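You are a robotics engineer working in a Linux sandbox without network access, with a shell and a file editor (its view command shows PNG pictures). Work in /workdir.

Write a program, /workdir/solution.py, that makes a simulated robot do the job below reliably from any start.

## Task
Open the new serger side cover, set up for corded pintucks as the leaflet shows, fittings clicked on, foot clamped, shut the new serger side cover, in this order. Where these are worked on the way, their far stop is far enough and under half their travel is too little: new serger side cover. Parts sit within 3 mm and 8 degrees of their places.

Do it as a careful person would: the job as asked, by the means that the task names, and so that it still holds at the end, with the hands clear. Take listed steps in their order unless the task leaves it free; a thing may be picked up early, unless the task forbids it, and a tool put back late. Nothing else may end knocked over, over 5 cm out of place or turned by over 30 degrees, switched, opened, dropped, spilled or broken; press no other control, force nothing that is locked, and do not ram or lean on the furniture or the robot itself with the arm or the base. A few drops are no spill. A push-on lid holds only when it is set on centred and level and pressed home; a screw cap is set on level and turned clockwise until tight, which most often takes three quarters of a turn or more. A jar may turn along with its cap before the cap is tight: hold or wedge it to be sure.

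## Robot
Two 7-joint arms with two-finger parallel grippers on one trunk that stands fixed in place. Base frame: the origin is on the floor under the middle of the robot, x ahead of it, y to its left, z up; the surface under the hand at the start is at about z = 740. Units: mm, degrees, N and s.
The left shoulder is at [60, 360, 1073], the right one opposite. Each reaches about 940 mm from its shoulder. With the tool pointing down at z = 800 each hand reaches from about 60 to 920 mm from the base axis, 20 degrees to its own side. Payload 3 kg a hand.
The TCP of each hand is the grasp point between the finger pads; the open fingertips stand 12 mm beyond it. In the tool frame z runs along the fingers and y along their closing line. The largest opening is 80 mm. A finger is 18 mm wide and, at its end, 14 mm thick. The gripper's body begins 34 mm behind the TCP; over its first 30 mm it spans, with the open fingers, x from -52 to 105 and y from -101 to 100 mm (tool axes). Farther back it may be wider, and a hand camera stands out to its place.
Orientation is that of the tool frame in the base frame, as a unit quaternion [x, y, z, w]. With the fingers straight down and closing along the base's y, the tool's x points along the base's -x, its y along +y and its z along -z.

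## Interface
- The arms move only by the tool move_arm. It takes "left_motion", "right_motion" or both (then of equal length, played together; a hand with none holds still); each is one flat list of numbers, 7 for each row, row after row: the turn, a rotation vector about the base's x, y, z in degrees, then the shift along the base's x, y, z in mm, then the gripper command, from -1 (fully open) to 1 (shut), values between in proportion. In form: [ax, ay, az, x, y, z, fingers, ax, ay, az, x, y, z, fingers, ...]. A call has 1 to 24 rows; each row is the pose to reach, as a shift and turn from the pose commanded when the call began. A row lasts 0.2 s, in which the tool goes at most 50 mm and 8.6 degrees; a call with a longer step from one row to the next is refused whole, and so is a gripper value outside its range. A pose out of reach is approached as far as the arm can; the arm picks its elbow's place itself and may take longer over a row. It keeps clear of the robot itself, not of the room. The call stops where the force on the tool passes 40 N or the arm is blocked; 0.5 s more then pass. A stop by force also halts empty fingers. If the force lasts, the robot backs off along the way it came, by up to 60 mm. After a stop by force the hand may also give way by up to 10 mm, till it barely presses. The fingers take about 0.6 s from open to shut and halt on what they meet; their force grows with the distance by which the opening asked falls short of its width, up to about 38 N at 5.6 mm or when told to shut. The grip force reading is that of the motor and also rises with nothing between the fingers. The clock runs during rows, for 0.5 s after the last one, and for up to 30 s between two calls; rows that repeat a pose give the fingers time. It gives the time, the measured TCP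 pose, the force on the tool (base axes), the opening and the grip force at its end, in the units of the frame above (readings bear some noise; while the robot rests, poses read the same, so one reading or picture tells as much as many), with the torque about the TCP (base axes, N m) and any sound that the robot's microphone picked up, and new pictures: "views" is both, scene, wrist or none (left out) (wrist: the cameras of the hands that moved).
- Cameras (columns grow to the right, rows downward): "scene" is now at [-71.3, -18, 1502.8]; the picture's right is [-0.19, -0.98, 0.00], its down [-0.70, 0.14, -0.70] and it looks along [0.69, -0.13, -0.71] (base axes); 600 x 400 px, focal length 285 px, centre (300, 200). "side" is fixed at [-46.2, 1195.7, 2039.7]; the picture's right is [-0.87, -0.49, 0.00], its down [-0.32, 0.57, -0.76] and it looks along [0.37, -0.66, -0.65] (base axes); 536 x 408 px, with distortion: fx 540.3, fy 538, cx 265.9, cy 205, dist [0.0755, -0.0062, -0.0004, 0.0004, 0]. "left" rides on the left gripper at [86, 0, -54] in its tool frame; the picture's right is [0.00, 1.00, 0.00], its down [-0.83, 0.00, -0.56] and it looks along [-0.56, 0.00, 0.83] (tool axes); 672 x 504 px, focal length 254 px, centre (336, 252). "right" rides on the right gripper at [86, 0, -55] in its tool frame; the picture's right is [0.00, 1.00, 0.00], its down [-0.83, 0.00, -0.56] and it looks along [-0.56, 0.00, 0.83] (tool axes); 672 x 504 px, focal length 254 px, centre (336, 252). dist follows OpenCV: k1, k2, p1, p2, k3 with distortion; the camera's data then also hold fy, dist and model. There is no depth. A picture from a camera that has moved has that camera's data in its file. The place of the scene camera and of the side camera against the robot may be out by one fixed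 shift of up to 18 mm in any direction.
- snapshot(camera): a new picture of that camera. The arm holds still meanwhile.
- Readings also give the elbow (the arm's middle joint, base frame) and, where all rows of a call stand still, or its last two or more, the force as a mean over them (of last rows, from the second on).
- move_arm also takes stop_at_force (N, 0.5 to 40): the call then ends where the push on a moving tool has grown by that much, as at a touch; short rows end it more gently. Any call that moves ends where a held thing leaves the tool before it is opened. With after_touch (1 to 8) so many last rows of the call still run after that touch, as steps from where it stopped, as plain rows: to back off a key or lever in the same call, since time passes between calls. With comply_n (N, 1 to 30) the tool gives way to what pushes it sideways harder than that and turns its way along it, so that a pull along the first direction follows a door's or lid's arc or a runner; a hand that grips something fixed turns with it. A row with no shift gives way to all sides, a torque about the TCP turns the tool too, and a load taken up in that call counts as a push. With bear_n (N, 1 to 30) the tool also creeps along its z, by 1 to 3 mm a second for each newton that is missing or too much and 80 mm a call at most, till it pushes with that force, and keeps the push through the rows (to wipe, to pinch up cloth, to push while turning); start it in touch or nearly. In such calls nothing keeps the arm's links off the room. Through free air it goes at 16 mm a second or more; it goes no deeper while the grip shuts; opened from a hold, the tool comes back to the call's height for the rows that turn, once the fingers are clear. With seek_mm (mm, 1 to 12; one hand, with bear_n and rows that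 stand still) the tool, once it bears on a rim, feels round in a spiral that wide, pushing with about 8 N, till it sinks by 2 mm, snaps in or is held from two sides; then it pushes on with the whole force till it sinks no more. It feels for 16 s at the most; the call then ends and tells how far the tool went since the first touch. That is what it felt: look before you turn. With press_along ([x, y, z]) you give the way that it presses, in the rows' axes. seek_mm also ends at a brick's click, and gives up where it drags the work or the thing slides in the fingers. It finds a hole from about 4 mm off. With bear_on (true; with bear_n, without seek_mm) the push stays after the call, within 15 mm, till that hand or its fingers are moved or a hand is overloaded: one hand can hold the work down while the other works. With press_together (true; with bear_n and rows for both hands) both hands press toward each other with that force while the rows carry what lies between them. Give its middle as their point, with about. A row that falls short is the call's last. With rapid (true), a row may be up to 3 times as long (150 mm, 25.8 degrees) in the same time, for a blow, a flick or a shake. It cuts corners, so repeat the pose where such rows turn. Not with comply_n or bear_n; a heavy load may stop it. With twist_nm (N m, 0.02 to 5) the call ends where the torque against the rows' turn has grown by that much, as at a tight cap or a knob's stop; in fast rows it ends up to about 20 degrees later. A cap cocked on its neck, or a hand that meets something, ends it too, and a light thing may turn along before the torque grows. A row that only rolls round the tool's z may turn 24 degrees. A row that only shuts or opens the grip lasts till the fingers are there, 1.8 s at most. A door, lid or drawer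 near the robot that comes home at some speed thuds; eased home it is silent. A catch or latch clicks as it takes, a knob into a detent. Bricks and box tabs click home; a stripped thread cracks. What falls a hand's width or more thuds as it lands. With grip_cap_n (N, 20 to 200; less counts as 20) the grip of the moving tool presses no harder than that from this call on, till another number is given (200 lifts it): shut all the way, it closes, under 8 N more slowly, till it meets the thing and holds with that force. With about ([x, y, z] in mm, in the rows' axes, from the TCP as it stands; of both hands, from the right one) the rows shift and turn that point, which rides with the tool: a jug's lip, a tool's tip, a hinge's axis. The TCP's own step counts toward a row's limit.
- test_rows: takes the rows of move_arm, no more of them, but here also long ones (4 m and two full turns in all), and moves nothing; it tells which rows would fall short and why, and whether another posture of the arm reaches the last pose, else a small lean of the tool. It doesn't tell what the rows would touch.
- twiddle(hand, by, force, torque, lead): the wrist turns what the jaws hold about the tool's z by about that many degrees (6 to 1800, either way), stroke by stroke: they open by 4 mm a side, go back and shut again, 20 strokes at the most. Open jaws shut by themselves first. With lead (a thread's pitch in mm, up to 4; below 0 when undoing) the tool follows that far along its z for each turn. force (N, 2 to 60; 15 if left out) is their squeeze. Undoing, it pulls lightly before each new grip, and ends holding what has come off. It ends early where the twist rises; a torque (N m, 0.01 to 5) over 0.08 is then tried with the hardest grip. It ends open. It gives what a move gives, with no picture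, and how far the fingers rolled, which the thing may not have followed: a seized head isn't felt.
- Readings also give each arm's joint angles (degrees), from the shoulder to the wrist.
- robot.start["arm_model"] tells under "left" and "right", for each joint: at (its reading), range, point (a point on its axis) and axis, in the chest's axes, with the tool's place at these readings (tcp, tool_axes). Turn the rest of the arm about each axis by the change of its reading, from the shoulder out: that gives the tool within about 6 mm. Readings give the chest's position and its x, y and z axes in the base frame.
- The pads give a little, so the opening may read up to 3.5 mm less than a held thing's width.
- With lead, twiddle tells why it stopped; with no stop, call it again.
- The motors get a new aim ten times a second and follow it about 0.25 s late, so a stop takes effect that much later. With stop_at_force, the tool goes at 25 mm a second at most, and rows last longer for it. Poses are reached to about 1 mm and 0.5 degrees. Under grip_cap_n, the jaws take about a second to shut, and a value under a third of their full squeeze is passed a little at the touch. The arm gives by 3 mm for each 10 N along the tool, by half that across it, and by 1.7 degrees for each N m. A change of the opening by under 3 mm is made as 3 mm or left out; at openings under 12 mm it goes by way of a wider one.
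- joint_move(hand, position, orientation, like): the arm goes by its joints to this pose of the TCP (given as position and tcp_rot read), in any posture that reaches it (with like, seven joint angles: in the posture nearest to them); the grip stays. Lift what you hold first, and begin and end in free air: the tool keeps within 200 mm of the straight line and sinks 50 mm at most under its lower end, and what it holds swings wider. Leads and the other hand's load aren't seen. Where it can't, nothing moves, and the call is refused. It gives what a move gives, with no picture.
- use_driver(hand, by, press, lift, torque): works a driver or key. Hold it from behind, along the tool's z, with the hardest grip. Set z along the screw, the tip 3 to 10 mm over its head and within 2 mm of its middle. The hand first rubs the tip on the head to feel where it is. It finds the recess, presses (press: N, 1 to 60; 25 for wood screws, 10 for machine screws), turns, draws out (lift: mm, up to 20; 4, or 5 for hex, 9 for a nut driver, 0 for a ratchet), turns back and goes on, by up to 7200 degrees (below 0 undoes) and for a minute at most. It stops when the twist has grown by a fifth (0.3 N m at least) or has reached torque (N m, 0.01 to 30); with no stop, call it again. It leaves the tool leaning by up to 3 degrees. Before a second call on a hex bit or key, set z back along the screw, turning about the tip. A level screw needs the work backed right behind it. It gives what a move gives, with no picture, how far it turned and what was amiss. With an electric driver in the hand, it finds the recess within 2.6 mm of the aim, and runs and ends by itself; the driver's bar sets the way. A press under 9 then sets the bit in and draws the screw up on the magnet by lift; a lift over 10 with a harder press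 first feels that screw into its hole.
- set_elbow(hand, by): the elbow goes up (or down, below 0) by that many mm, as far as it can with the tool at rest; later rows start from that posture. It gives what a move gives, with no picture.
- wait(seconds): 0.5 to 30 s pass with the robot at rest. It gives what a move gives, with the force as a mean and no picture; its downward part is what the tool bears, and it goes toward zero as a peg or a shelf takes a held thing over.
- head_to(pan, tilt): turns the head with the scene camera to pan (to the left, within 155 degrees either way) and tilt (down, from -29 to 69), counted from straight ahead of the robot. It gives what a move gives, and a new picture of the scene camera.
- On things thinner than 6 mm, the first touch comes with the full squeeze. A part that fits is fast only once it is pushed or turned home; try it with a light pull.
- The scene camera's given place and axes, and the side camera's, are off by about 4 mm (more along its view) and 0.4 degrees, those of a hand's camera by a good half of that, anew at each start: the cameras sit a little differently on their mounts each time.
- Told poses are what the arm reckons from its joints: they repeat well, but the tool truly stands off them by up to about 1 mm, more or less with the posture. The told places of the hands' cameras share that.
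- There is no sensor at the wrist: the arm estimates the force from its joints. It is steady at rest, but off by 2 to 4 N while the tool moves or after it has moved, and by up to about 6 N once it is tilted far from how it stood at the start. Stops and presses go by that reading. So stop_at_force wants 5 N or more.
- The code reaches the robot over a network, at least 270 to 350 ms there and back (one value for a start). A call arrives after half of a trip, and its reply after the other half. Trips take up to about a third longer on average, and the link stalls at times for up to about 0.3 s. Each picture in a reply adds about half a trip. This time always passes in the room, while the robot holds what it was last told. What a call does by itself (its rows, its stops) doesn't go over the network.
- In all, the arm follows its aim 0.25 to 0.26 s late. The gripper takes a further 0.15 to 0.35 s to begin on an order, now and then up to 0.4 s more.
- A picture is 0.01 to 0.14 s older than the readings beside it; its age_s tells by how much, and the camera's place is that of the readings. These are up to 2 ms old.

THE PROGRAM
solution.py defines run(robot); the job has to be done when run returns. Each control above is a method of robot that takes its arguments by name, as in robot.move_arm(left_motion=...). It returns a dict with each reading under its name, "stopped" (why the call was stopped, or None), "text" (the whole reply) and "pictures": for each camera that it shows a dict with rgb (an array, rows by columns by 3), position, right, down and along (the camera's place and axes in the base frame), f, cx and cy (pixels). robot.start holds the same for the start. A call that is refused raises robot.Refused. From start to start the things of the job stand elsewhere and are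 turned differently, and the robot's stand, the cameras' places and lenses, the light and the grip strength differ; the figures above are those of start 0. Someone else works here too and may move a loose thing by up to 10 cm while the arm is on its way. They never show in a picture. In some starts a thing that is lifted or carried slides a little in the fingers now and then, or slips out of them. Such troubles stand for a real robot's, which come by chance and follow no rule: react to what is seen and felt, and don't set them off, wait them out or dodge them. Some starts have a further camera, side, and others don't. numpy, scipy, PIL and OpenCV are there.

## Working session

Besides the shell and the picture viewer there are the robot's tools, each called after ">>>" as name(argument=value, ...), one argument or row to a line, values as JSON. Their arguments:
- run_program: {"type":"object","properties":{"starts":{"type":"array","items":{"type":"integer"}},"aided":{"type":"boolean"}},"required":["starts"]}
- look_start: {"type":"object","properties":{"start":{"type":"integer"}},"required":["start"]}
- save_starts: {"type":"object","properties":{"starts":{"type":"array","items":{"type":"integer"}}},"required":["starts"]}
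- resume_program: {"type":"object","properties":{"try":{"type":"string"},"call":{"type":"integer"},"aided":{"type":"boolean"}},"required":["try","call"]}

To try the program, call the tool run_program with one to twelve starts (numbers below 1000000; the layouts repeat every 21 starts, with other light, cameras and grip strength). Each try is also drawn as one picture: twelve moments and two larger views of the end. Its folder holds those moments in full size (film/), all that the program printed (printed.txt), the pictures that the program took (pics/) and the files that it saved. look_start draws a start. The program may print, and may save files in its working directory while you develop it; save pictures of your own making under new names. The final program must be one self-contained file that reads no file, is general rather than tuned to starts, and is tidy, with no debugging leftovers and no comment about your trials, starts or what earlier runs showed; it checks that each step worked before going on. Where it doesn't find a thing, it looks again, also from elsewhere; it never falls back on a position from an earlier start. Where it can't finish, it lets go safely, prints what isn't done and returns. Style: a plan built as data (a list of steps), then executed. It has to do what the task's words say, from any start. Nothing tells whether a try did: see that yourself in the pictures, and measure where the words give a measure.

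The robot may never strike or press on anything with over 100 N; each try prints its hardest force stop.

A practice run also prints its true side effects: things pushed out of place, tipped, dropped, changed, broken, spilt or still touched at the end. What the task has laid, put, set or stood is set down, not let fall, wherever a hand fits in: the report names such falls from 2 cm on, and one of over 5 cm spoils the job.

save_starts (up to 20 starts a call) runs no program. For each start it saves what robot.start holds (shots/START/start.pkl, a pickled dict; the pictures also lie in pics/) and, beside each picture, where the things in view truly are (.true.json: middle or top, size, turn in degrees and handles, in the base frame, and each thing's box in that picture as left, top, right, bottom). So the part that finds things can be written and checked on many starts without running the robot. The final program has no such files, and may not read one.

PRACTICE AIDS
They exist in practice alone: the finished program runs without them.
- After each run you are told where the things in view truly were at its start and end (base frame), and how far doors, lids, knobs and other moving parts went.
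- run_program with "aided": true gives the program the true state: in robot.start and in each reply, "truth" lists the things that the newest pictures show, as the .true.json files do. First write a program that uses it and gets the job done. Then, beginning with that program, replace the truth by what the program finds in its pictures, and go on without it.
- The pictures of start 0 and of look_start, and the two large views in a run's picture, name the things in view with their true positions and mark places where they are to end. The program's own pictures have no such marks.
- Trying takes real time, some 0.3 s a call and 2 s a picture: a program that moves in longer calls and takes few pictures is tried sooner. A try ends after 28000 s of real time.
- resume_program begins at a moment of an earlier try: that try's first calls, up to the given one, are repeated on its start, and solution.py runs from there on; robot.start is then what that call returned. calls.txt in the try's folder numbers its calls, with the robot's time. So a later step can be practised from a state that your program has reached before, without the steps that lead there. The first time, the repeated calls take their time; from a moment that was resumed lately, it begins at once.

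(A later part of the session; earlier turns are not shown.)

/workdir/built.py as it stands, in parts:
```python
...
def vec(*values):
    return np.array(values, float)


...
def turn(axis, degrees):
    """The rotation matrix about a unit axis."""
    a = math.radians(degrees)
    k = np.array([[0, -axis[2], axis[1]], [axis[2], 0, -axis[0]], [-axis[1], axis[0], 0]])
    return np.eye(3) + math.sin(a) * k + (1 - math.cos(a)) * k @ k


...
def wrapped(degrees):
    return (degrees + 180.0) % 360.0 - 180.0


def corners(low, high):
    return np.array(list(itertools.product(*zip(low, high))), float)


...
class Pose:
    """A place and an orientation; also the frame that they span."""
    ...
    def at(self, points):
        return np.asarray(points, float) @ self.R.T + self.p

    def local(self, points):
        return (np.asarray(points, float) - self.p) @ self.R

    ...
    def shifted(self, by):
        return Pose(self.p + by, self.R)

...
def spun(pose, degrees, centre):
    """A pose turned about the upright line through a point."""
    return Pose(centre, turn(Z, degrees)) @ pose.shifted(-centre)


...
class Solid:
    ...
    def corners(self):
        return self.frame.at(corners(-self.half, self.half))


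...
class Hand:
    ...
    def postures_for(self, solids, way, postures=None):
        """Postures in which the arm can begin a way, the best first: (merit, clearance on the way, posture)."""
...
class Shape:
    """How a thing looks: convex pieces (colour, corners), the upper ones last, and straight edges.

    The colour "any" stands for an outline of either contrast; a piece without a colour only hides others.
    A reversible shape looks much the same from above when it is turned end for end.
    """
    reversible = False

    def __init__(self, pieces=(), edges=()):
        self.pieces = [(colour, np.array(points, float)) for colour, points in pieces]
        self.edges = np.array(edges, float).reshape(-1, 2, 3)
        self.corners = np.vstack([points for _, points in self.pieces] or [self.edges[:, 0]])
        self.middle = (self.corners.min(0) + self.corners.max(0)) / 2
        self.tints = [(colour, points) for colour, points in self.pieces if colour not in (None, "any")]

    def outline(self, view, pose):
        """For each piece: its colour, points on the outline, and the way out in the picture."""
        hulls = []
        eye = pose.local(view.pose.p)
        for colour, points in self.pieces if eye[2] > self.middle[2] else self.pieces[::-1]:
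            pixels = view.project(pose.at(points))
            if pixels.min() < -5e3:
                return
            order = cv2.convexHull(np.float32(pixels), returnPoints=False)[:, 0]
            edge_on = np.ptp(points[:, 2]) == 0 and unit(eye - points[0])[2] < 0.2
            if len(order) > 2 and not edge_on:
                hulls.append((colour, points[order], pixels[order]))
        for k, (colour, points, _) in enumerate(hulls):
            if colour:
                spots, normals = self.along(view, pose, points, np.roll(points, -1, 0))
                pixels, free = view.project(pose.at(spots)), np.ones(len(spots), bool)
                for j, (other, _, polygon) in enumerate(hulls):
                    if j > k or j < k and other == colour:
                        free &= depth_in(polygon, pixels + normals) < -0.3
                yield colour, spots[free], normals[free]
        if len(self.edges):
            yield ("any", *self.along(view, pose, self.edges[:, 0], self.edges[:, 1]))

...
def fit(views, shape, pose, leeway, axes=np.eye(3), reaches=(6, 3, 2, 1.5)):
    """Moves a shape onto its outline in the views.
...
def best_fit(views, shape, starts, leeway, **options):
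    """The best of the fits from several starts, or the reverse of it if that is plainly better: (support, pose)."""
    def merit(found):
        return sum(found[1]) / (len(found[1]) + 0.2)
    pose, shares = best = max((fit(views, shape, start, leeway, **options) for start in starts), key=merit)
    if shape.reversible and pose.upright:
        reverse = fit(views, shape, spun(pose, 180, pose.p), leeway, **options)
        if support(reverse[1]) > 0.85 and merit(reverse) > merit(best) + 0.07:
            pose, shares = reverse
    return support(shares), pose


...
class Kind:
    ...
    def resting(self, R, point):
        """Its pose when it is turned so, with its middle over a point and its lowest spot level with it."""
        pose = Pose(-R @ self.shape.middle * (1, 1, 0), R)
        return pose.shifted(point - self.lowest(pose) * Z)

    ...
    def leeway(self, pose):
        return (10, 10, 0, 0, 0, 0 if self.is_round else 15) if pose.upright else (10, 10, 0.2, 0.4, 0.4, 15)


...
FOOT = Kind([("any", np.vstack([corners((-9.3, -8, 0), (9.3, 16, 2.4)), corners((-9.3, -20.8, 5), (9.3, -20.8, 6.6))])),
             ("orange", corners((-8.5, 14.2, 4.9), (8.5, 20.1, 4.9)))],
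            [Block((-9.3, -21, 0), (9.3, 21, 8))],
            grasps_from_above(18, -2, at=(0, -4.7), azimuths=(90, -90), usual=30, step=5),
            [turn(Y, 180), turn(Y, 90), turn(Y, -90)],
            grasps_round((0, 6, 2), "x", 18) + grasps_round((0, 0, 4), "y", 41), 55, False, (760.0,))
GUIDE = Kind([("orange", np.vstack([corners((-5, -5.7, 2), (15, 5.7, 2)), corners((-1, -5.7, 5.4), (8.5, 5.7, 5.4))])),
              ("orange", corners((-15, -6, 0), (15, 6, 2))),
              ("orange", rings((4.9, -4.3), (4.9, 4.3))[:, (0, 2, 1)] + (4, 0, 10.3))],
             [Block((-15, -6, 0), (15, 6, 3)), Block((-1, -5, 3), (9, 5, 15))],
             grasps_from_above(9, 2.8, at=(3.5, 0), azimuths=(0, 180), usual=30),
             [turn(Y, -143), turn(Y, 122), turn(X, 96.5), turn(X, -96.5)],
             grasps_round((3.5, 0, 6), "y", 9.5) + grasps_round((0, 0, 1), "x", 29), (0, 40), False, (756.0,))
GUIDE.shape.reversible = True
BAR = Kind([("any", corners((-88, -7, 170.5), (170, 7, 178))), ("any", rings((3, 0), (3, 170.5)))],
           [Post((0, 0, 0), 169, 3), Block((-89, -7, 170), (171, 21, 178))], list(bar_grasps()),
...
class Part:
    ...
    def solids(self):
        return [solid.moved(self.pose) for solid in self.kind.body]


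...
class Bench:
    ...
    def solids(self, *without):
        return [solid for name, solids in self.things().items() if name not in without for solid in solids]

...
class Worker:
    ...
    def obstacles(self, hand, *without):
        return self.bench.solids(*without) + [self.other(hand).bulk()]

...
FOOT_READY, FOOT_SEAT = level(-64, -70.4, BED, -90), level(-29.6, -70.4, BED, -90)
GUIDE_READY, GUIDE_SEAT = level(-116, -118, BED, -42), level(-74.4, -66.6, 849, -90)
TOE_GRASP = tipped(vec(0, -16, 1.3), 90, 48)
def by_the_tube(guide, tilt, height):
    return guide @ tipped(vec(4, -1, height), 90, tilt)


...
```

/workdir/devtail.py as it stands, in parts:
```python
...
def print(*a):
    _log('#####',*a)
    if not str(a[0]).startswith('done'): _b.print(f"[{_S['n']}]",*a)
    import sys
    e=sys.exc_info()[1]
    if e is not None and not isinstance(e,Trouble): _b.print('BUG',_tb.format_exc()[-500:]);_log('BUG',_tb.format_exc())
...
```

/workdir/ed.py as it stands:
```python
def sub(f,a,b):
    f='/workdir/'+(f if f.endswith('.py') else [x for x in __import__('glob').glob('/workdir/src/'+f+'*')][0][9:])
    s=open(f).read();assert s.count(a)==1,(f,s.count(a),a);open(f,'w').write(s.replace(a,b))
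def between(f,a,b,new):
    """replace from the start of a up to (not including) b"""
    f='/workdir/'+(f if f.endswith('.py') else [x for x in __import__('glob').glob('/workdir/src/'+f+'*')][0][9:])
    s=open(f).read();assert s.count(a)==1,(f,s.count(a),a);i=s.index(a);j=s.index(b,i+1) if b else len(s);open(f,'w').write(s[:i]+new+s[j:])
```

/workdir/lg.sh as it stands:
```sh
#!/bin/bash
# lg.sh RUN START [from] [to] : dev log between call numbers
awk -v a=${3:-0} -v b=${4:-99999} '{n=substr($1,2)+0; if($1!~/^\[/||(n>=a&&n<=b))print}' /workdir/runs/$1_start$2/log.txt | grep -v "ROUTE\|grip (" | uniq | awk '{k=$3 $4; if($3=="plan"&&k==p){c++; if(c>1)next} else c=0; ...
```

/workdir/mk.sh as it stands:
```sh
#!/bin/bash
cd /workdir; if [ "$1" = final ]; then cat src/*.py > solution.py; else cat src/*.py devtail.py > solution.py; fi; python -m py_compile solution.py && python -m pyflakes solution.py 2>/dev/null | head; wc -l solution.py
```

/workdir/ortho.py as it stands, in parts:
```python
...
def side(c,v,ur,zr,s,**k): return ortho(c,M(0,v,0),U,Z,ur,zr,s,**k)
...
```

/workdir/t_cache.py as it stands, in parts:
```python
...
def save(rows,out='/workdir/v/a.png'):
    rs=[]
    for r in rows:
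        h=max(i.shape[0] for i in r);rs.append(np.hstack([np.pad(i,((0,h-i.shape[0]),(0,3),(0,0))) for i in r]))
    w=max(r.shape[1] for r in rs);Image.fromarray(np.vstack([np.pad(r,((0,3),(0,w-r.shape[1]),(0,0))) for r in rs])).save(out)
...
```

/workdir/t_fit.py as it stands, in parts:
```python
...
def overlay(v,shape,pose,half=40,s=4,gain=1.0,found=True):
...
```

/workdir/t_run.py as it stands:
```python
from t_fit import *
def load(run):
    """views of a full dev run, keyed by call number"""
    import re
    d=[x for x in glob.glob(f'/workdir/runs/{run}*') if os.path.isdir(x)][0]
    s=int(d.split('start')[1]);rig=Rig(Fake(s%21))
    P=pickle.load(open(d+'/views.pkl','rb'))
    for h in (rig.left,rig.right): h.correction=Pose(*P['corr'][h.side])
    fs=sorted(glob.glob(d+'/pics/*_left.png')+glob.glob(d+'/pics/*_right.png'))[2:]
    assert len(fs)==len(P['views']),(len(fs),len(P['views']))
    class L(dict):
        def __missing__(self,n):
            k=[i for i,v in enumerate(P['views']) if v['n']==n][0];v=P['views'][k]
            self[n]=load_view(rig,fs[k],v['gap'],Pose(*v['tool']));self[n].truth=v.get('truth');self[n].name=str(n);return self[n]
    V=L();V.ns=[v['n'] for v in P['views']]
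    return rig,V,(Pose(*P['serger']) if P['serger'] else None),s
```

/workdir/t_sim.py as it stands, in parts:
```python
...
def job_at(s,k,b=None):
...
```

```bash
cd /workdir; diff -r src /tmp/src_053b | grep -c '^[<>]'; N=30 W=200 ./lg.sh 054 145 229 250; cat src/b_body.py | sed -n 1,150p
```

```text
50
[229 t469]   look left [-115.1, -69.9, 925.5] az 20 tilt -0 gap 79.4
[229 t469]   plate [-0.1, -0.5, 0.2] yaw -0.0 lean 0
[229 t469]   at plate guide [-115.5, -118.0, 855.0] -41.6
[236 t483]   call move_arm left [-115.6, -125.0, 874.9] F [-1.3, -1.4, 2.0] gap 14.3 [] stopped in row 10 (left hand): the force 
[236 t483]   touch short 3.3 [-115.6, -125.0, 874.9]
[238 t486]   HOLD guide 9.4
[242 t493]   call move_arm left [-79.5, -71.4, 871.0] F [-0.8, -1.4, 4.0] gap 9.4 [] stopped in row 5 (left hand): the force  
[242 t493]   touch short 4.5 [-79.5, -71.4, 871.0]
[242 t493]   set_down height 1.5
[248 t502]   call move_arm left [-78.2, -72.0, 879.1] F [0.7, -1.5, 4.4] gap 0.0 [] stopped in row 9 (left hand): the force  
[248 t502]   touch short 4.5 [-78.2, -72.0, 879.1]

# ---------------------------------------------------------------- the robot's body

def ball_box(low, high, radius, spacing):
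    """Balls (x, y, z, radius) that line a box from inside."""
    axes = [np.linspace(a + radius, b - radius, math.ceil((b - a - 2 * radius) / spacing) + 1)
            for a, b in zip(low, high)]
    grid = np.stack(np.meshgrid(*axes, indexing="ij"), -1).reshape(-1, 3)
    outer = ((grid == grid.min(0)) | (grid == grid.max(0))).any(1)
    return np.c_[grid[outer], np.full(outer.sum(), radius)]


def ball_line(a, b, radius, count):
    centres = np.linspace(a, b, count, axis=-2)
    return np.concatenate([centres, np.broadcast_to(radius, centres.shape[:-1])[..., None]], -1)


PALM = np.vstack([
    ball_box((-20, -102, -102), (20, 101, -34), 9, 13),
    ball_line((0, 0, -70), (0, 0, -100), (24, 30, 33), 3),
    ball_box((-53, -17, -82), (-28, 17, -43), 5, 9),
    ball_line((28, 0, -95), (84, 0, -70), 7, 7),
    ball_box((74, -14, -83), (111, 14, -47), 8, 11),
    ball_line((0, 0, -148), (0, 0, -240), 46, 5),
    [(34 * math.cos(a), 34 * math.sin(a), -118, 11) for a in np.arange(16) * math.pi / 8],
    ball_line((0, 45, -128), (0, 70, -128), 24, 2),
    ball_line((0, -45, -114), (0, -92, -114), 10, 4)])
FINGER = np.vstack([
    ball_box((-9, 0, -6), (9, 14, 12), 2.5, 6.5),
    ball_line((-5, 14, -10), (-5, 21, -28), 5.5, 3),
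    ball_line((5, 14, -10), (5, 21, -28), 5.5, 3)])
PAD_MIDDLE = (0, 0, 3)
HAND_CAMERA = Pose((86, 0, -54), np.array([[0, 1, 0], [-0.827, 0, -0.5622], [-0.5622, 0, 0.827]]).T)


def hand_balls(gap):
    finger = FINGER + (0, gap / 2, 0, 0)
    return np.vstack([PALM, finger, finger * (1, -1, 1, 1)])


def carried(balls, pose):
    return np.c_[pose.at(balls[:, :3]), balls[:, 3]]


def swept(balls, shifts):
    """Sets of balls at each of the shifts; the shifts are counted by the last axis but two."""
    return balls[..., None, :, :] + np.pad(shifts, [(0, 0)] * (np.ndim(shifts) - 1) + [(0, 1)])[..., None, :]


def shifts_along(way):
    """Shifts at short steps from none through those of the way."""
    return np.vstack([np.linspace(a, b, int(np.linalg.norm(b - a) / 15) + 2) for a, b in zip([0 * Z, *way], way)])


class Chain:
    """Kinematics of one arm. Postures are rows of seven joint angles, and come in stacks."""

    STRAIN = vec(0.3, 0.2, 1.5, 0.0, 0.2, 0.0, 0.05)
    FOLD = 171.0
    SEEDS = np.random.default_rng(0).uniform((-40, 0, -70, 80, -160, 0, -205), (100, 60, 70, 150, 160, 90, 115),
                                             (120, 7))

    def __init__(self, model, chest):
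        self.zero = np.array(model["at"], float)
        self.low, self.high = np.array(model["range"], float).T
        self.high[3] = min(self.high[3], self.FOLD)
        self.points = chest.at(model["point"])
        self.axes = unit(np.array(model["axis"], float) @ chest.R.T)
        self.crosses = np.cross(np.eye(3), self.axes[:, None])
        axes = Rotation.from_matrix(np.array(model["tool_axes"], float).T).as_matrix()
        self.tool = chest @ Pose(model["tcp"], axes)
        self.handed = -np.sign(model["point"][0][1])

    def forward(self, postures):
        """The tool's places and axes, and a point on each joint's axis with that axis."""
        angles = np.radians(postures - self.zero)[..., None, None]
        turns = np.eye(3) + np.sin(angles) * self.crosses + (1 - np.cos(angles)) * (self.crosses @ self.crosses)
        R, t = np.eye(3), np.zeros(3)
        points, axes = np.empty((2, *np.shape(postures), 3))
        for i in range(7):
            points[..., i, :], axes[..., i, :] = R @ self.points[i] + t, R @ self.axes[i]
            R = R @ turns[..., i, :, :]
            t = points[..., i, :] - R @ self.points[i]
        return R @ self.tool.p + t, R @ self.tool.R, points, axes

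    def poses(self, postures):
        return [Pose(p, R) for p, R in zip(*self.forward(postures)[:2])]

    def solve(self, pose, postures, rounds=8):
        """The postures nearest to the given ones that reach a pose, and which of them do."""
        low, high = np.minimum(self.low + 3, postures), np.maximum(self.high - 3, postures)
        for _ in range(rounds):
            p, R, points, axes = self.forward(postures)
            twist = Rotation.from_matrix(pose.R @ R.swapaxes(1, 2)).as_rotvec()
            error = np.c_[(pose.p - p) / 400, twist][..., None]
            there = np.abs(error).max((1, 2)) < 0.002
            if there.all():
                break
            slopes = np.concatenate([np.cross(axes, p[:, None] - points) / 400, axes], -1)
            for _ in range(2):
                damped = slopes.swapaxes(1, 2) @ slopes + 4e-4 * np.eye(6)
                step = np.degrees(slopes @ np.linalg.solve(damped, error))[..., 0]
                slopes[((postures <= low) & (step < 0)) | ((postures >= high) & (step > 0))] = 0
            postures = np.clip(postures + step / np.maximum(np.abs(step).max(1, keepdims=True) / 25, 1), low, high)
        return postures, there

    def follow(self, poses, postures):
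        """The rows of postures in which the arm goes through the poses, from those postures that it can."""
        rows = np.reshape(postures, (-1, 1, 7))
        for pose in poses:
            if len(rows):
                postures, there = self.solve(pose, rows[:, -1])
                smooth = np.abs(postures - rows[:, -1]).max(1) < 20
                rows = np.concatenate([rows, postures[:, None]], 1)[there & smooth]
        return rows[:, 1:]

    def reaching(self, pose):
        """Postures of all kinds that reach a pose."""
        postures, there = self.solve(pose, self.SEEDS, 22)
        return postures[there & (np.abs(postures[:, 2]) < 110)]

    def strain(self, postures):
        """How unnatural postures are; it rises steeply near the joints' limits."""
        shares = (2 * postures - self.low - self.high) / (self.high - self.low)
        return (self.STRAIN * shares ** 2 + 0.7 * shares ** 16).sum(-1)

    def fold_room(self, postures):
        """How far the wrist keeps from the shoulder, whose housing juts toward it when the upper arm is rolled."""
        return 5.5 * (self.FOLD - postures[..., 3] - 11 * np.sin(np.radians(postures[..., 2])) ** 2)

    def spare(self, pose):
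        """How much farther the arm could stretch."""
        to_shoulder = self.points[0] - pose.backed(207).p
        along = to_shoulder @ pose.R[:, 2]
        return 712 - math.hypot(along, math.sqrt(to_shoulder @ to_shoulder - along ** 2) - 88)

    def balls(self, postures):
        """Balls that hold the elbow, the forearm and the wrist. The forearm is cranked inward."""
        _, _, points, axes = self.forward(postures)
        elbow, wrist, inward = points[..., 3, :], points[..., 5, :], axes[..., 5, :] * self.handed
        back = axes[..., 4, :] * np.sign(np.sum(axes[..., 4, :] * (elbow - wrist), -1, keepdims=True))
        lines = [(wrist, wrist + 78 * inward, 54, 3),
                 (wrist + 80 * inward + 50 * back, wrist + 50 * inward + 190 * back, 48, 4),
                 (wrist + 230 * back, wrist + 330 * back, 62, 3),
                 (elbow - 50 * axes[..., 3, :], elbow + 50 * axes[..., 3, :], 66, 2)]
        return np.concatenate([ball_line(*line) for line in lines], -2)
```

```bash
cd /workdir; export OMP_NUM_THREADS=1; cat t_state.py; cat > e_tmp.py <<'E'
from t_sim import *
for s in (19,1,4,3,0,13,16):
    j=job_at(s,2);b=j.bench;b.parts['guide'].pose=b.serger@GUIDE_READY
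    out=[]
    for h in (j.left,j.right):
        for tilt in (40,-53):
            seat=b.serger@GUIDE_SEAT;pose=by_the_tube(b.serger@GUIDE_READY,tilt,6)
            c=h.postures_for(j.obstacles(h),[pose.shifted(25*Z),pose,by_the_tube(seat,tilt,16),by_the_tube(seat,tilt,6)])
            c2=h.postures_for(j.obstacles(h),[by_the_tube(b.serger@p,tilt,10) for p in (GUIDE_READY,GUIDE_SEAT)])
            out.append(f"{h.side[0]}{tilt}: {len(c)} {c[0][0]:.2f}/{c[0][1]:.0f}" if c else f"{h.side[0]}{tilt}: -");out.append(f"({c2[0][0]:.2f}/{c2[0][1]:.0f})" if c2 else '(-)')
    print(s,b.serger.p[:2].round(),*out)
E
python e_tmp.py
```

```text
"""job=state('041_start12',30): offline job from a saved state"""
import sys,os,glob
sys.path.insert(0,'/workdir');os.chdir('/workdir')
from t_run import *
import built,pickle,zlib,base64
def state(run,n):
    s=int(run.split('start')[1]);st=pickle.loads(zlib.decompress(base64.b64decode(open(f'runs/{run}/state_{n}.b64').read())))
    j=Job(Fake(s%21))
    def un(x):
        if type(x) is tuple and x and type(x[0]) is str and x[0] in('POSE','PART','HAND'): return Pose(*x[1:]) if x[0]=='POSE' else j.parts[x[1]] if x[0]=='PART' else getattr(j,x[1])
        if isinstance(x,dict): return {k:un(v) for k,v in x.items()}
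        if type(x) in (list,tuple): return type(x)(un(v) for v in x)
        return x
    vars(j.bench).update(un(st['bench']));j.bench.bare=None if st['bare'] is None else st['bare']*1.0
    if len(st['heights']): j.bench.clutter=[Relief(grid(*REACH,10),st['heights']*1.0)];j.bench.clutter[0].heights=st['heights']
    for k,v in st['parts'].items(): vars(j.parts[k]).update(un(v))
    for h in (j.left,j.right):
        h.correction=un(st['hands'][h.side]['correction']);h.pose=h.aim=h.home;h.joints=h.rest
    return j
def worst(b,balls,*without):
    return sorted((round(float(clearance(v,balls,60.)),1),k) for k,v in b.things().items() if k not in without and v)[:3]
19 [418. -30.] l40: - (-) l-53: 50 0.49/30 (0.49/30) r40: - (-) r-53: - (-)
1 [517.  70.] l40: - (-) l-53: 63 0.53/36 (0.53/36) r40: 10 -0.07/36 (-0.08/36) r-53: 26 -0.25/36 (-0.24/36)
4 [469.  19.] l40: - (-) l-53: 55 0.51/36 (0.51/34) r40: 15 -0.20/28 (-0.19/29) r-53: - (-1.36/1)
3 [468. 120.] l40: - (-) l-53: 60 0.53/36 (0.53/36) r40: 11 -0.16/36 (-0.17/36) r-53: 29 -0.26/36 (-0.26/36)
0 [518.  70.] l40: - (-) l-53: 63 0.53/36 (0.53/36) r40: 10 -0.07/36 (-0.07/36) r-53: 26 -0.24/36 (-0.24/36)
13 [617. 170.] l40: 25 -0.74/6 (-0.70/7) l-53: 76 0.52/36 (0.53/36) r40: 63 0.36/33 (0.39/35) r-53: 26 0.02/36 (0.02/36)
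16 [468. 120.] l40: - (-) l-53: 60 0.53/36 (0.53/36) r40: 11 -0.16/36 (-0.17/36) r-53: 29 -0.26/36 (-0.26/36)
```

```bash
cd /workdir; export OMP_NUM_THREADS=1; cat > e_tmp.py <<'E'
from t_sim import *
for s in range(21):
    j=job_at(s,2);b=j.bench;b.parts['guide'].pose=b.serger@GUIDE_READY
    out=[]
    for h in (j.left,j.right):
        c=h.postures_for(b.solids(),[b.serger @ place @ TOE_GRASP for place in (FOOT_READY, FOOT_SEAT)])
        out.append(f"toe{h.side[0]} "+(f"{c[0][0]:.2f}/{c[0][1]:.0f}" if c else '-'))
    for h,tilt in ((j.left,-53),(j.right,40),(j.right,-53)):
        c2=h.postures_for(b.solids(),[by_the_tube(b.serger@p,tilt,10) for p in (GUIDE_READY,GUIDE_SEAT)])
        out.append(f"{h.side[0]}{tilt} "+(f"{c2[0][0]:.2f}/{c2[0][1]:.0f}" if c2 else '-'))
    print(s,b.serger.p[:2].round(),*out)
E
python e_tmp.py; for d in runs/054_* runs/053_* runs/052_*; do echo -n "${d#runs/} $((${d#*start} % 21)): "; grep -B2 "at plate" $d/log.txt | grep "look" | awk '{printf "%s ", substr($4,1,1)}'; echo; done | awk 'NF>2' | column -c 200
```

```text
0 [518.  70.] toel - toer -0.02/22 l-53 0.53/36 r40 -0.07/36 r-53 -0.24/36
1 [517.  70.] toel - toer -0.02/22 l-53 0.53/36 r40 -0.08/36 r-53 -0.24/36
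2 [568. 120.] toel -0.87/36 toer 0.09/32 l-53 0.53/36 r40 0.23/36 r-53 -0.11/36
3 [468. 120.] toel - toer -0.20/28 l-53 0.53/36 r40 -0.17/36 r-53 -0.26/36
4 [469.  19.] toel - toer 0.03/36 l-53 0.51/34 r40 -0.19/29 r-53 -1.36/1
5 [468. 121.] toel - toer -0.20/28 l-53 0.53/36 r40 -0.17/36 r-53 -0.26/36
6 [517. -30.] toel - toer -0.21/36 l-53 0.38/36 r40 -0.09/36 r-53 -0.44/21
7 [518.  70.] toel - toer -0.02/22 l-53 0.53/36 r40 -0.07/36 r-53 -0.24/36
8 [468. 119.] toel - toer -0.19/28 l-53 0.53/36 r40 -0.17/36 r-53 -0.26/36
9 [517. 170.] toel -1.14/36 toer -0.18/36 l-53 0.53/36 r40 -0.03/36 r-53 -0.13/36
10 [468.  20.] toel - toer 0.03/36 l-53 0.51/35 r40 -0.19/30 r-53 -1.32/1
11 [518.  71.] toel - toer -0.02/23 l-53 0.53/36 r40 -0.07/36 r-53 -0.24/36
12 [467.  20.] toel - toer 0.03/36 l-53 0.51/35 r40 -0.19/29 r-53 -1.37/1
13 [617. 170.] toel -0.12/36 toer 0.34/36 l-53 0.53/36 r40 0.39/35 r-53 0.02/36
14 [517. 171.] toel -1.13/36 toer -0.18/36 l-53 0.53/36 r40 -0.03/36 r-53 -0.14/36
15 [518. 171.] toel -1.12/36 toer -0.18/36 l-53 0.53/36 r40 -0.03/36 r-53 -0.16/36
16 [468. 120.] toel - toer -0.20/29 l-53 0.53/36 r40 -0.17/36 r-53 -0.26/36
17 [618. -30.] toel 0.03/29 toer -0.10/36 l-53 - r40 0.23/36 r-53 -0.17/36
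18 [518. 169.] toel -1.14/36 toer -0.18/36 l-53 0.53/36 r40 -0.03/36 r-53 -0.16/36
19 [418. -30.] toel - toer -0.00/36 l-53 0.49/30 r40 - r-53 -
20 [518.  71.] toel - toer -0.02/22 l-53 0.53/36 r40 -0.07/36 r-53 -0.24/36bash: column: command not found
```

```bash
cd /workdir; export OMP_NUM_THREADS=1; cat > e_tmp.py <<'E'
from t_run import *
from PIL import Image
rig,V,F,s=load('054_start130')
P=F@Pose((-70.1,100.4,748.4),turn(Z,56)@turn(X,180))
P2=F@Pose((-70.1,100.4,748.4),turn(Z,56)@turn(Y,180)@turn(Z,180))
print(FOOT.resting(turn(Y,180),vec(0,0,740)).p, P.yaw-F.yaw)
rows=[]
for n in (115,123,148,150,187,190,232):
    sc,Q=best_fit([V[n]],FOOT.shape,[P],FOOT.leeway(P),reaches=(12,6,3,2,2))
    print(n,round(sc,2),F.local(Q.p).round(1),round(wrapped(Q.yaw-F.yaw)))
    rows.append(np.vstack([overlay(V[n],Shape([(None,FOOT.shape.corners)]),P,half=50,s=2),overlay(V[n],FOOT.shape,Q,half=50,s=2)]))
Image.fromarray(np.hstack(rows)).save('v/a.png')
E
python e_tmp.py;  N=300 W=190 ./lg.sh 054 130 236 420 | grep -v "measure search\|look \|plan \|candid\|touch\|call\|carried" | head -30
```

```text
[-4.04133444e-16  3.50000000e-01  7.48000000e+02] 55.99999999999999
115 0.0 [-70.1 100.4 748.4] 56
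123 0.23 [-65.5  93.4 748.4] 54
148 0.0 [-70.1 100.4 748.4] 56
150 0.15 [-69.3 100.1 748.4] 72
187 0.12 [-64.4 100.5 748.4] 66
190 0.0 [-70.1 100.4 748.4] 56
232 0.13 [-70.3 100.5 748.4] 72
[236 t522]   HOLD foot 41.0
[245 t541]   set_down height 1.0
[248 t546]   measure follow_up foot False [-101.8, -156.3, 855.0] yaw -140.1 lean 0 by [0.0, 0.0, 0.0] [0.59]
[255 t560]   measure spot foot False [-101.8, -156.3, 855.0] yaw -140.1 lean 0 by [0.0, 0.0, 0.0] [0.24, 0.24]
[255 t560]   find foot True [-106.8, -162.0, 855.0] yaw 38.5 lean 0 2.3s
[255 t560]   move foot right tilt 30 30 az -31 -90 room 3 5 [0.0, 0.0, 12.0] table [-179.9, -419.7, 740.0] yaw -20.1 lean 0 offset 0.0 [0.0, 0.0, 0.0] 1s
[263 t579]   measure approach foot True [-106.7, -162.0, 855.0] yaw 37.3 lean 0 by [0.1, 0.0, 0.0] [0.95]
[263 t579]   measure approach foot True [-106.7, -161.9, 855.0] yaw 37.4 lean 0 by [0.0, 0.1, 0.0] [0.9, 0.95]
[266 t585]   JOINTS right 11 [-21.0, -20.0, 60.0, 161.0, -30.0, 22.0, 99.0] -> [-56.0, -22.0, 91.0, 160.0, -32.0, 11.0, 101.0] model [-58.0, -17.0, 90.0, 158.0, -47.0, 14.0, 112.0]
[267 t587]   HOLD foot 17.6
[279 t611]   set_down height 0.2
[282 t616]   measure follow_up foot True [-179.8, -418.7, 740.0] yaw -19.6 lean 0 by [-0.2, 0.9, 0.0] [0.86]
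[282 t616]   move foot right tilt 30 30 az 90 20 room 5 6 [0.0, 0.0, 45.0] bed [-64.0, -70.4, 855.0] yaw -90.0 lean 0 offset 0.0 [0.0, 0.0, 0.0] 0s
[289 t632]   measure approach foot False [-179.8, -418.7, 740.0] yaw -19.6 lean 0 by [0.0, 0.0, 0.0] [0.02]
[298 t648]   measure spot foot False [-179.8, -418.7, 740.0] yaw -19.6 lean 0 by [0.0, 0.0, 0.0] [0.06, 0.0]
[298 t648]   find foot True [-168.0, -507.8, 740.0] yaw -24.7 lean 0 1.5s
[298 t648] ##### trouble: lay the foot ready on the needle plate: the foot wasn't seen as expected
[305 t664]   measure spot foot True [-167.6, -507.4, 740.0] yaw -24.4 lean 0 by [0.2, 0.4, 0.0] [0.9, 0.82]
[305 t664]   move foot right tilt 0 0 az 86 0 room 12 12 [0.0, 0.0, 45.0] bed [-101.7, -156.1, 855.0] yaw -110.1 lean 0 offset 0.0 [0.0, 0.0, 0.0] 4s
[310 t676]   measure approach foot True [-167.5, -506.6, 740.0] yaw -24.7 lean 0 by [-0.2, 0.8, 0.0] [0.94]
[310 t676]   measure approach foot True [-167.6, -506.5, 740.0] yaw -24.7 lean 0 by [-0.1, 0.1, 0.0] [0.92, 0.92]
[314 t684]   HOLD foot 18.2
[321 t699]   set_down height 0.1
[324 t704]   measure follow_up foot True [-101.3, -156.0, 855.0] yaw -110.2 lean 0 by [0.3, 0.3, 0.0] [0.88]
[324 t704]   move foot right tilt 35 35 az 0 20 room 12 8 [0.0, 0.0, 12.0] bed [-64.0, -70.4, 855.0] yaw -90.0 lean 0 offset 0.0 [0.0, 0.0, 0.0] 0s
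[331 t720]   measure approach foot True [-101.7, -156.3, 855.0] yaw -110.2 lean 0 by [-0.3, -0.5, 0.0] [0.91]
[331 t720]   measure approach foot True [-101.6, -156.2, 855.0] yaw -110.1 lean 0 by [0.0, 0.1, 0.0] [0.76, 0.92]
[335 t727]   HOLD foot 17.8
[344 t743]   set_down height 0.2
[347 t748]   measure follow_up foot True [-62.9, -70.6, 855.0] yaw -89.9 lean 0 by [1.1, 0.2, 0.0] [0.91]
```

View /workdir/v/a.png

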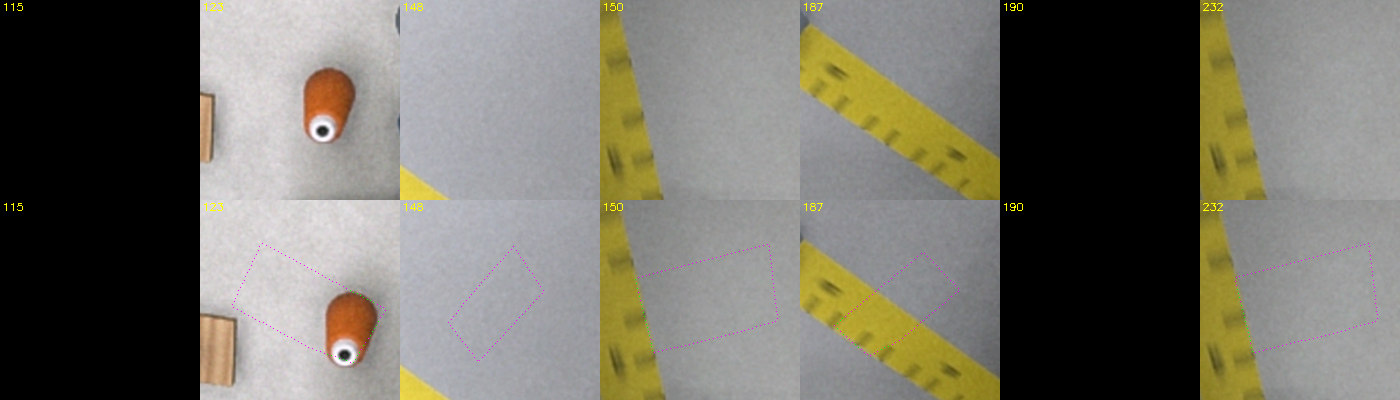

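```bash
cd /workdir; export OMP_NUM_THREADS=1; ls runs/054_start130/pics/*.png | sed 's/.*\///' | tr '\n' ' ' | cut -c1-700; echo; python - <<'E'
import pickle
P=pickle.load(open('/workdir/runs/054_start130/views.pkl','rb'));print([(v['n'],v['side'][0]) for v in P['views']][:40],len(P['views']))
E
ls runs/054_start130/pics/*.png | wc -l; grep -n "def load_view" -A8 *.py | grep -v built | head -12
```

```text
000_left.png 000_right.png 000_scene.png 000_side.png 005_left.png 007_left.png 011_left.png 015_left.png 017_left.png 022_right.png 025_right.png 029_right.png 031_right.png 035_right.png 037_right.png 045_right.png 053_right.png 063_right.png 072_right.png 080_left.png 084_left.png 090_left.png 092_left.png 1008_right.png 1011_right.png 104_left.png 106_left.png 110_left.png 113_left.png 115_left.png 120_right.png 122_right.png 126_right.png 128_right.png 131_right.png 134_right.png 142_left.png 151_left.png 159_left.png 168_left.png 179_right.png 182_right.png 190_left.png 198_left.png 206_left.png 214_left.png 223_right.png 226_right.png 237_left.png 244_left.png 253_left.png 261_left.pn

[(4, 'l'), (6, 'l'), (9, 'l'), (12, 'l'), (14, 'l'), (18, 'r'), (20, 'r'), (23, 'r'), (25, 'r'), (28, 'r'), (30, 'r'), (35, 'r'), (41, 'r'), (49, 'r'), (56, 'r'), (62, 'l'), (66, 'l'), (70, 'l'), (72, 'l'), (82, 'l'), (84, 'l'), (87, 'l'), (90, 'l'), (92, 'l'), (96, 'r'), (98, 'r'), (101, 'r'), (103, 'r'), (106, 'r'), (108, 'r'), (115, 'l'), (123, 'l'), (130, 'l'), (138, 'l'), (148, 'r'), (150, 'r'), (158, 'l'), (165, 'l'), (172, 'l'), (179, 'l')] 168
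172
dev.py:22:def load_view(rig,png,gap=80,tool=None):
dev.py-23-    h=rig.left if png.endswith('left.png') else rig.right
dev.py-24-    c=picture(png);h.gap=gap
dev.py-25-    cam=Pose(c['position'],Rotation.from_matrix(np.array([c[n] for n in ('right','down','along')]).T).as_matrix())
dev.py-26-    h.pose=tool or cam@HAND_CAMERA.inverse()
dev.py-27-    v=View(h,c);v.name=os.path.basename(png)[:-4];return v
dev.py-28-def survey_views(run,n=12):
dev.py-29-    s=int(run.split('start')[1]);rig=Rig(Fake(s%21))
dev.py-30-    fs=sorted(glob.glob(f'/workdir/runs/{run}/pics/*_left.png')+glob.glob(f'/workdir/runs/{run}/pics/*_right.png'))[:n]
```

```bash
cd /workdir; export OMP_NUM_THREADS=1; sed -i "s|glob.glob(d+'/pics/\*_right.png'))\[2:\]|glob.glob(d+'/pics/*_right.png'),key=lambda f:int(os.path.basename(f).split('_')[0]))[2:]|" t_run.py; python e_tmp.py
```

```text
[-4.04133444e-16  3.50000000e-01  7.48000000e+02] 55.99999999999999
115 0.68 [-70.2 100.  748.4] 56
123 0.63 [-69.3 101.1 748.3] 52
148 0.75 [-69.8 102.5 748.4] 54
150 0.6 [-70.6 102.6 748.4] 55
187 0.57 [-70.9 100.1 748.4] 58
190 0.65 [-70.7  96.8 748.4] 59
232 0.78 [-70.8 102.5 748.4] 54
```

View /workdir/v/a.png

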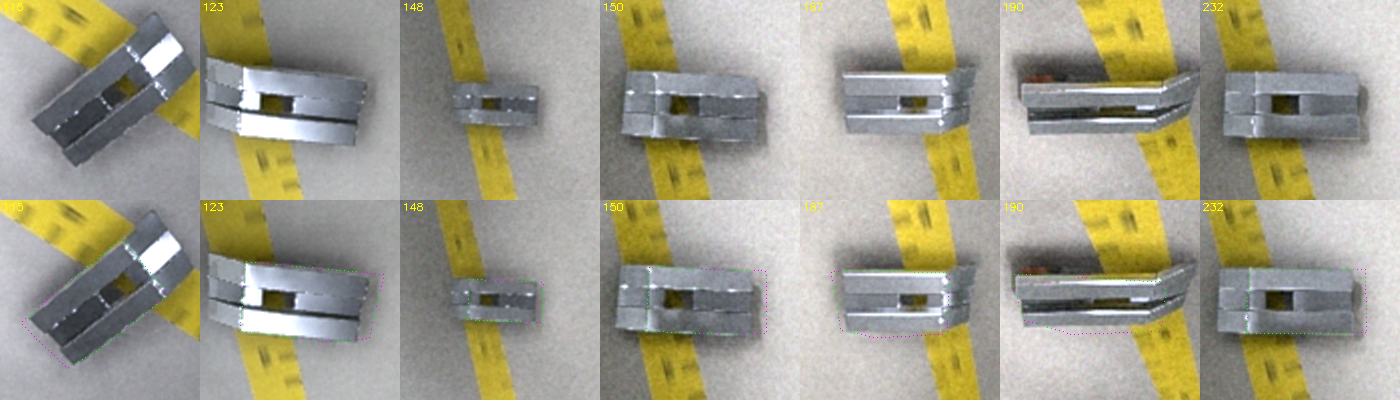

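```bash
cd /workdir; export OMP_NUM_THREADS=1; python - <<'E'
from ed import *
sub('f_fit','''    A reversible shape looks much the same from above when it is turned end for end.
    """
    reversible = False
''','''    A reversible shape may look much the same when it is turned end for end. It may have another for its underside.
    """
    reversible, underside = False, None
''')
sub('f_fit','''        hulls = []
        eye = pose.local(view.pose.p)
''','''        hulls, eye = [], pose.local(view.pose.p)
        if self.underside and eye[2] < 0:
            yield from self.underside.outline(view, pose)
            return
''')
sub('f_fit','''    if shape.reversible and pose.upright:
        reverse = fit(views, shape, spun(pose, 180, pose.p), leeway, **options)
''','''    if shape.reversible:
        reverse = fit(views, shape, spun(pose, 180, pose.at(shape.middle)), leeway, **options)
''')
sub('g_','''GUIDE.shape.reversible = True
''','''FOOT.shape.reversible = GUIDE.shape.reversible = True
FOOT.shape.underside = Shape([("any", corners((-9.3, -10, 0), (9.3, 19.5, 2.4))),
                              ("any", np.vstack([corners((-9.3, y, z), (9.3, y, z + 2)) for y, z in ((-10, 0), (-20.8, 5))]))],
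                             [[(-9.3, -10, 0), (9.3, -10, 0)]])
''')
E
./mk.sh; cat > e_tmp.py <<'E'
from t_run import *
from PIL import Image
rig,V,F,s=load('054_start130')
rows=[]
for n in (115,123,148,150,187,190,232):
    im=[]
    for yaw,sh in ((56,0),(236,0)):
        P=F@Pose((-70.1,100.4,748.),turn(Z,yaw)@turn(X,180))
        sc,Q=best_fit([V[n]],FOOT.shape,[P.shifted(P.R[:,1]*k) for k in (0,-5,5)],FOOT.leeway(P),reaches=(12,6,3,2,2))
        print(n,round(sc,2),F.local(Q.p).round(1),round(wrapped(Q.yaw-F.yaw)),end=' | ')
        im.append(overlay(V[n],FOOT.shape,Q,half=50,s=2))
    rows.append(np.vstack(im));print()
Image.fromarray(np.hstack(rows)).save('v/a.png')
E
python e_tmp.py
```

```text
2587 solution.py
115 0.68 [-65.   96.4 748. ] 58 | 115 0.73 [-66.   97.3 748. ] -125 | 
123 0.63 [-66.7  98.7 748. ] 53 | 123 0.74 [-67.2  99.2 747.9] -125 | 
148 0.68 [-67.3 100.7 748. ] 54 | 148 0.72 [-68.1 101.2 748. ] -125 | 
150 0.75 [-66.2  99.5 748.1] 53 | 150 0.73 [-66.7  99.6 748. ] -125 | 
187 0.58 [-67.7  99.1 748. ] 59 | 187 0.71 [-67.8  99.1 748. ] -125 | 
190 0.71 [-68.4  99.4 748. ] 57 | 190 0.7 [-68.8  99.2 748. ] -126 | 
232 0.78 [-66.6  99.4 748. ] 54 | 232 0.84 [-67.   99.7 748. ] -126 | 
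```

View /workdir/v/a.png

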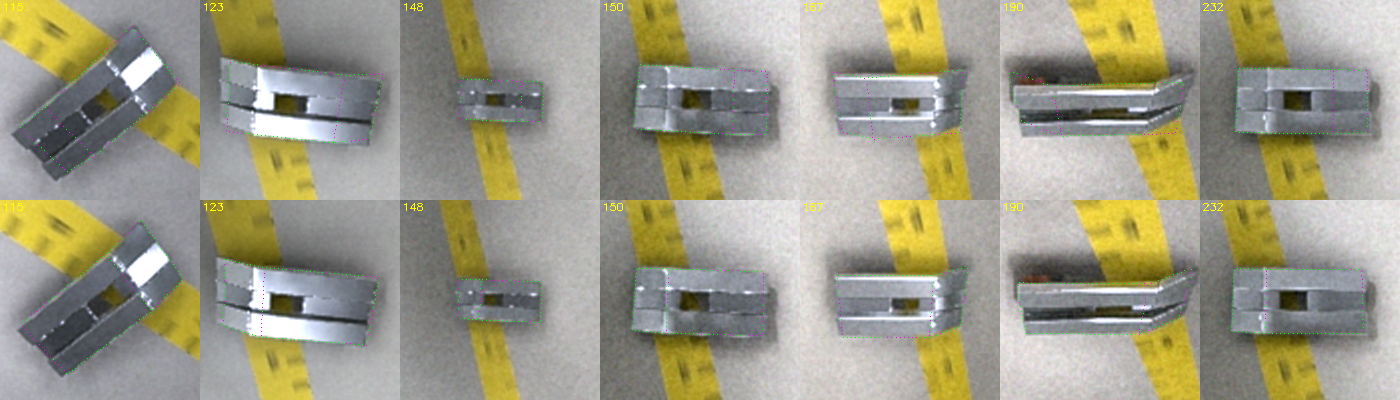

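```bash
cd /workdir; export OMP_NUM_THREADS=1; cat > e_tmp.py <<'E'
from t_run import *
rig,V,F,s=load('054_start130')
vs=[V[n] for n in (115,123,148,150,187,190,232)]
FOOT.shape.reversible=False
res=[]
for c,heel,toe,tz,pitch in itertools.product((-10,-11.5,-13),(19.5,21),(-20.8,),(4,5),(0,3,-3)):
    FOOT.shape.underside = Shape([("any", corners((-9.3, c, 0), (9.3, heel, 2.4))),("any", np.vstack([corners((-9.3, y, z), (9.3, y, z + 2)) for y, z in ((c, 0), (toe, tz))]))],[[(-9.3, c, 0), (9.3, c, 0)]])
    o=[]
    for yaw in (55,235):
        P=F@Pose((-67.3,99.4,748.),turn(Z,yaw)@turn(X,180+pitch))
        o.append([best_fit([v],FOOT.shape,[P],FOOT.leeway(P),reaches=(6,3,2,2))[0] for v in vs])
    res.append((round(np.mean(o[1]),3),round(np.mean(o[0]),3),c,heel,tz,pitch,np.round(np.subtract(o[1],o[0]),2).tolist()))
for r in sorted(res)[::-1][:8]: print(r)
E
python e_tmp.py
```

```text
(np.float64(0.825), np.float64(0.666), -10, 21, 5, -3, [0.13, 0.25, 0.01, 0.07, 0.27, 0.31, 0.07])
(np.float64(0.823), np.float64(0.67), -11.5, 21, 4, -3, [0.19, 0.14, 0.14, 0.09, 0.15, 0.3, 0.05])
(np.float64(0.819), np.float64(0.67), -10, 21, 4, -3, [0.11, 0.2, -0.08, 0.08, 0.21, 0.41, 0.11])
(np.float64(0.818), np.float64(0.655), -11.5, 21, 5, -3, [0.19, 0.2, 0.12, 0.11, 0.17, 0.32, 0.04])
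(np.float64(0.814), np.float64(0.666), -10, 21, 5, 0, [0.21, 0.2, 0.03, 0.13, 0.23, 0.11, 0.11])
(np.float64(0.813), np.float64(0.671), -11.5, 21, 4, 0, [0.22, 0.21, 0.09, 0.08, 0.19, 0.12, 0.09])
(np.float64(0.809), np.float64(0.677), -10, 21, 4, 0, [0.17, 0.15, 0.04, 0.15, 0.17, 0.17, 0.08])
(np.float64(0.803), np.float64(0.655), -11.5, 19.5, 4, 0, [0.08, 0.17, 0.12, 0.13, 0.21, 0.2, 0.12])
```

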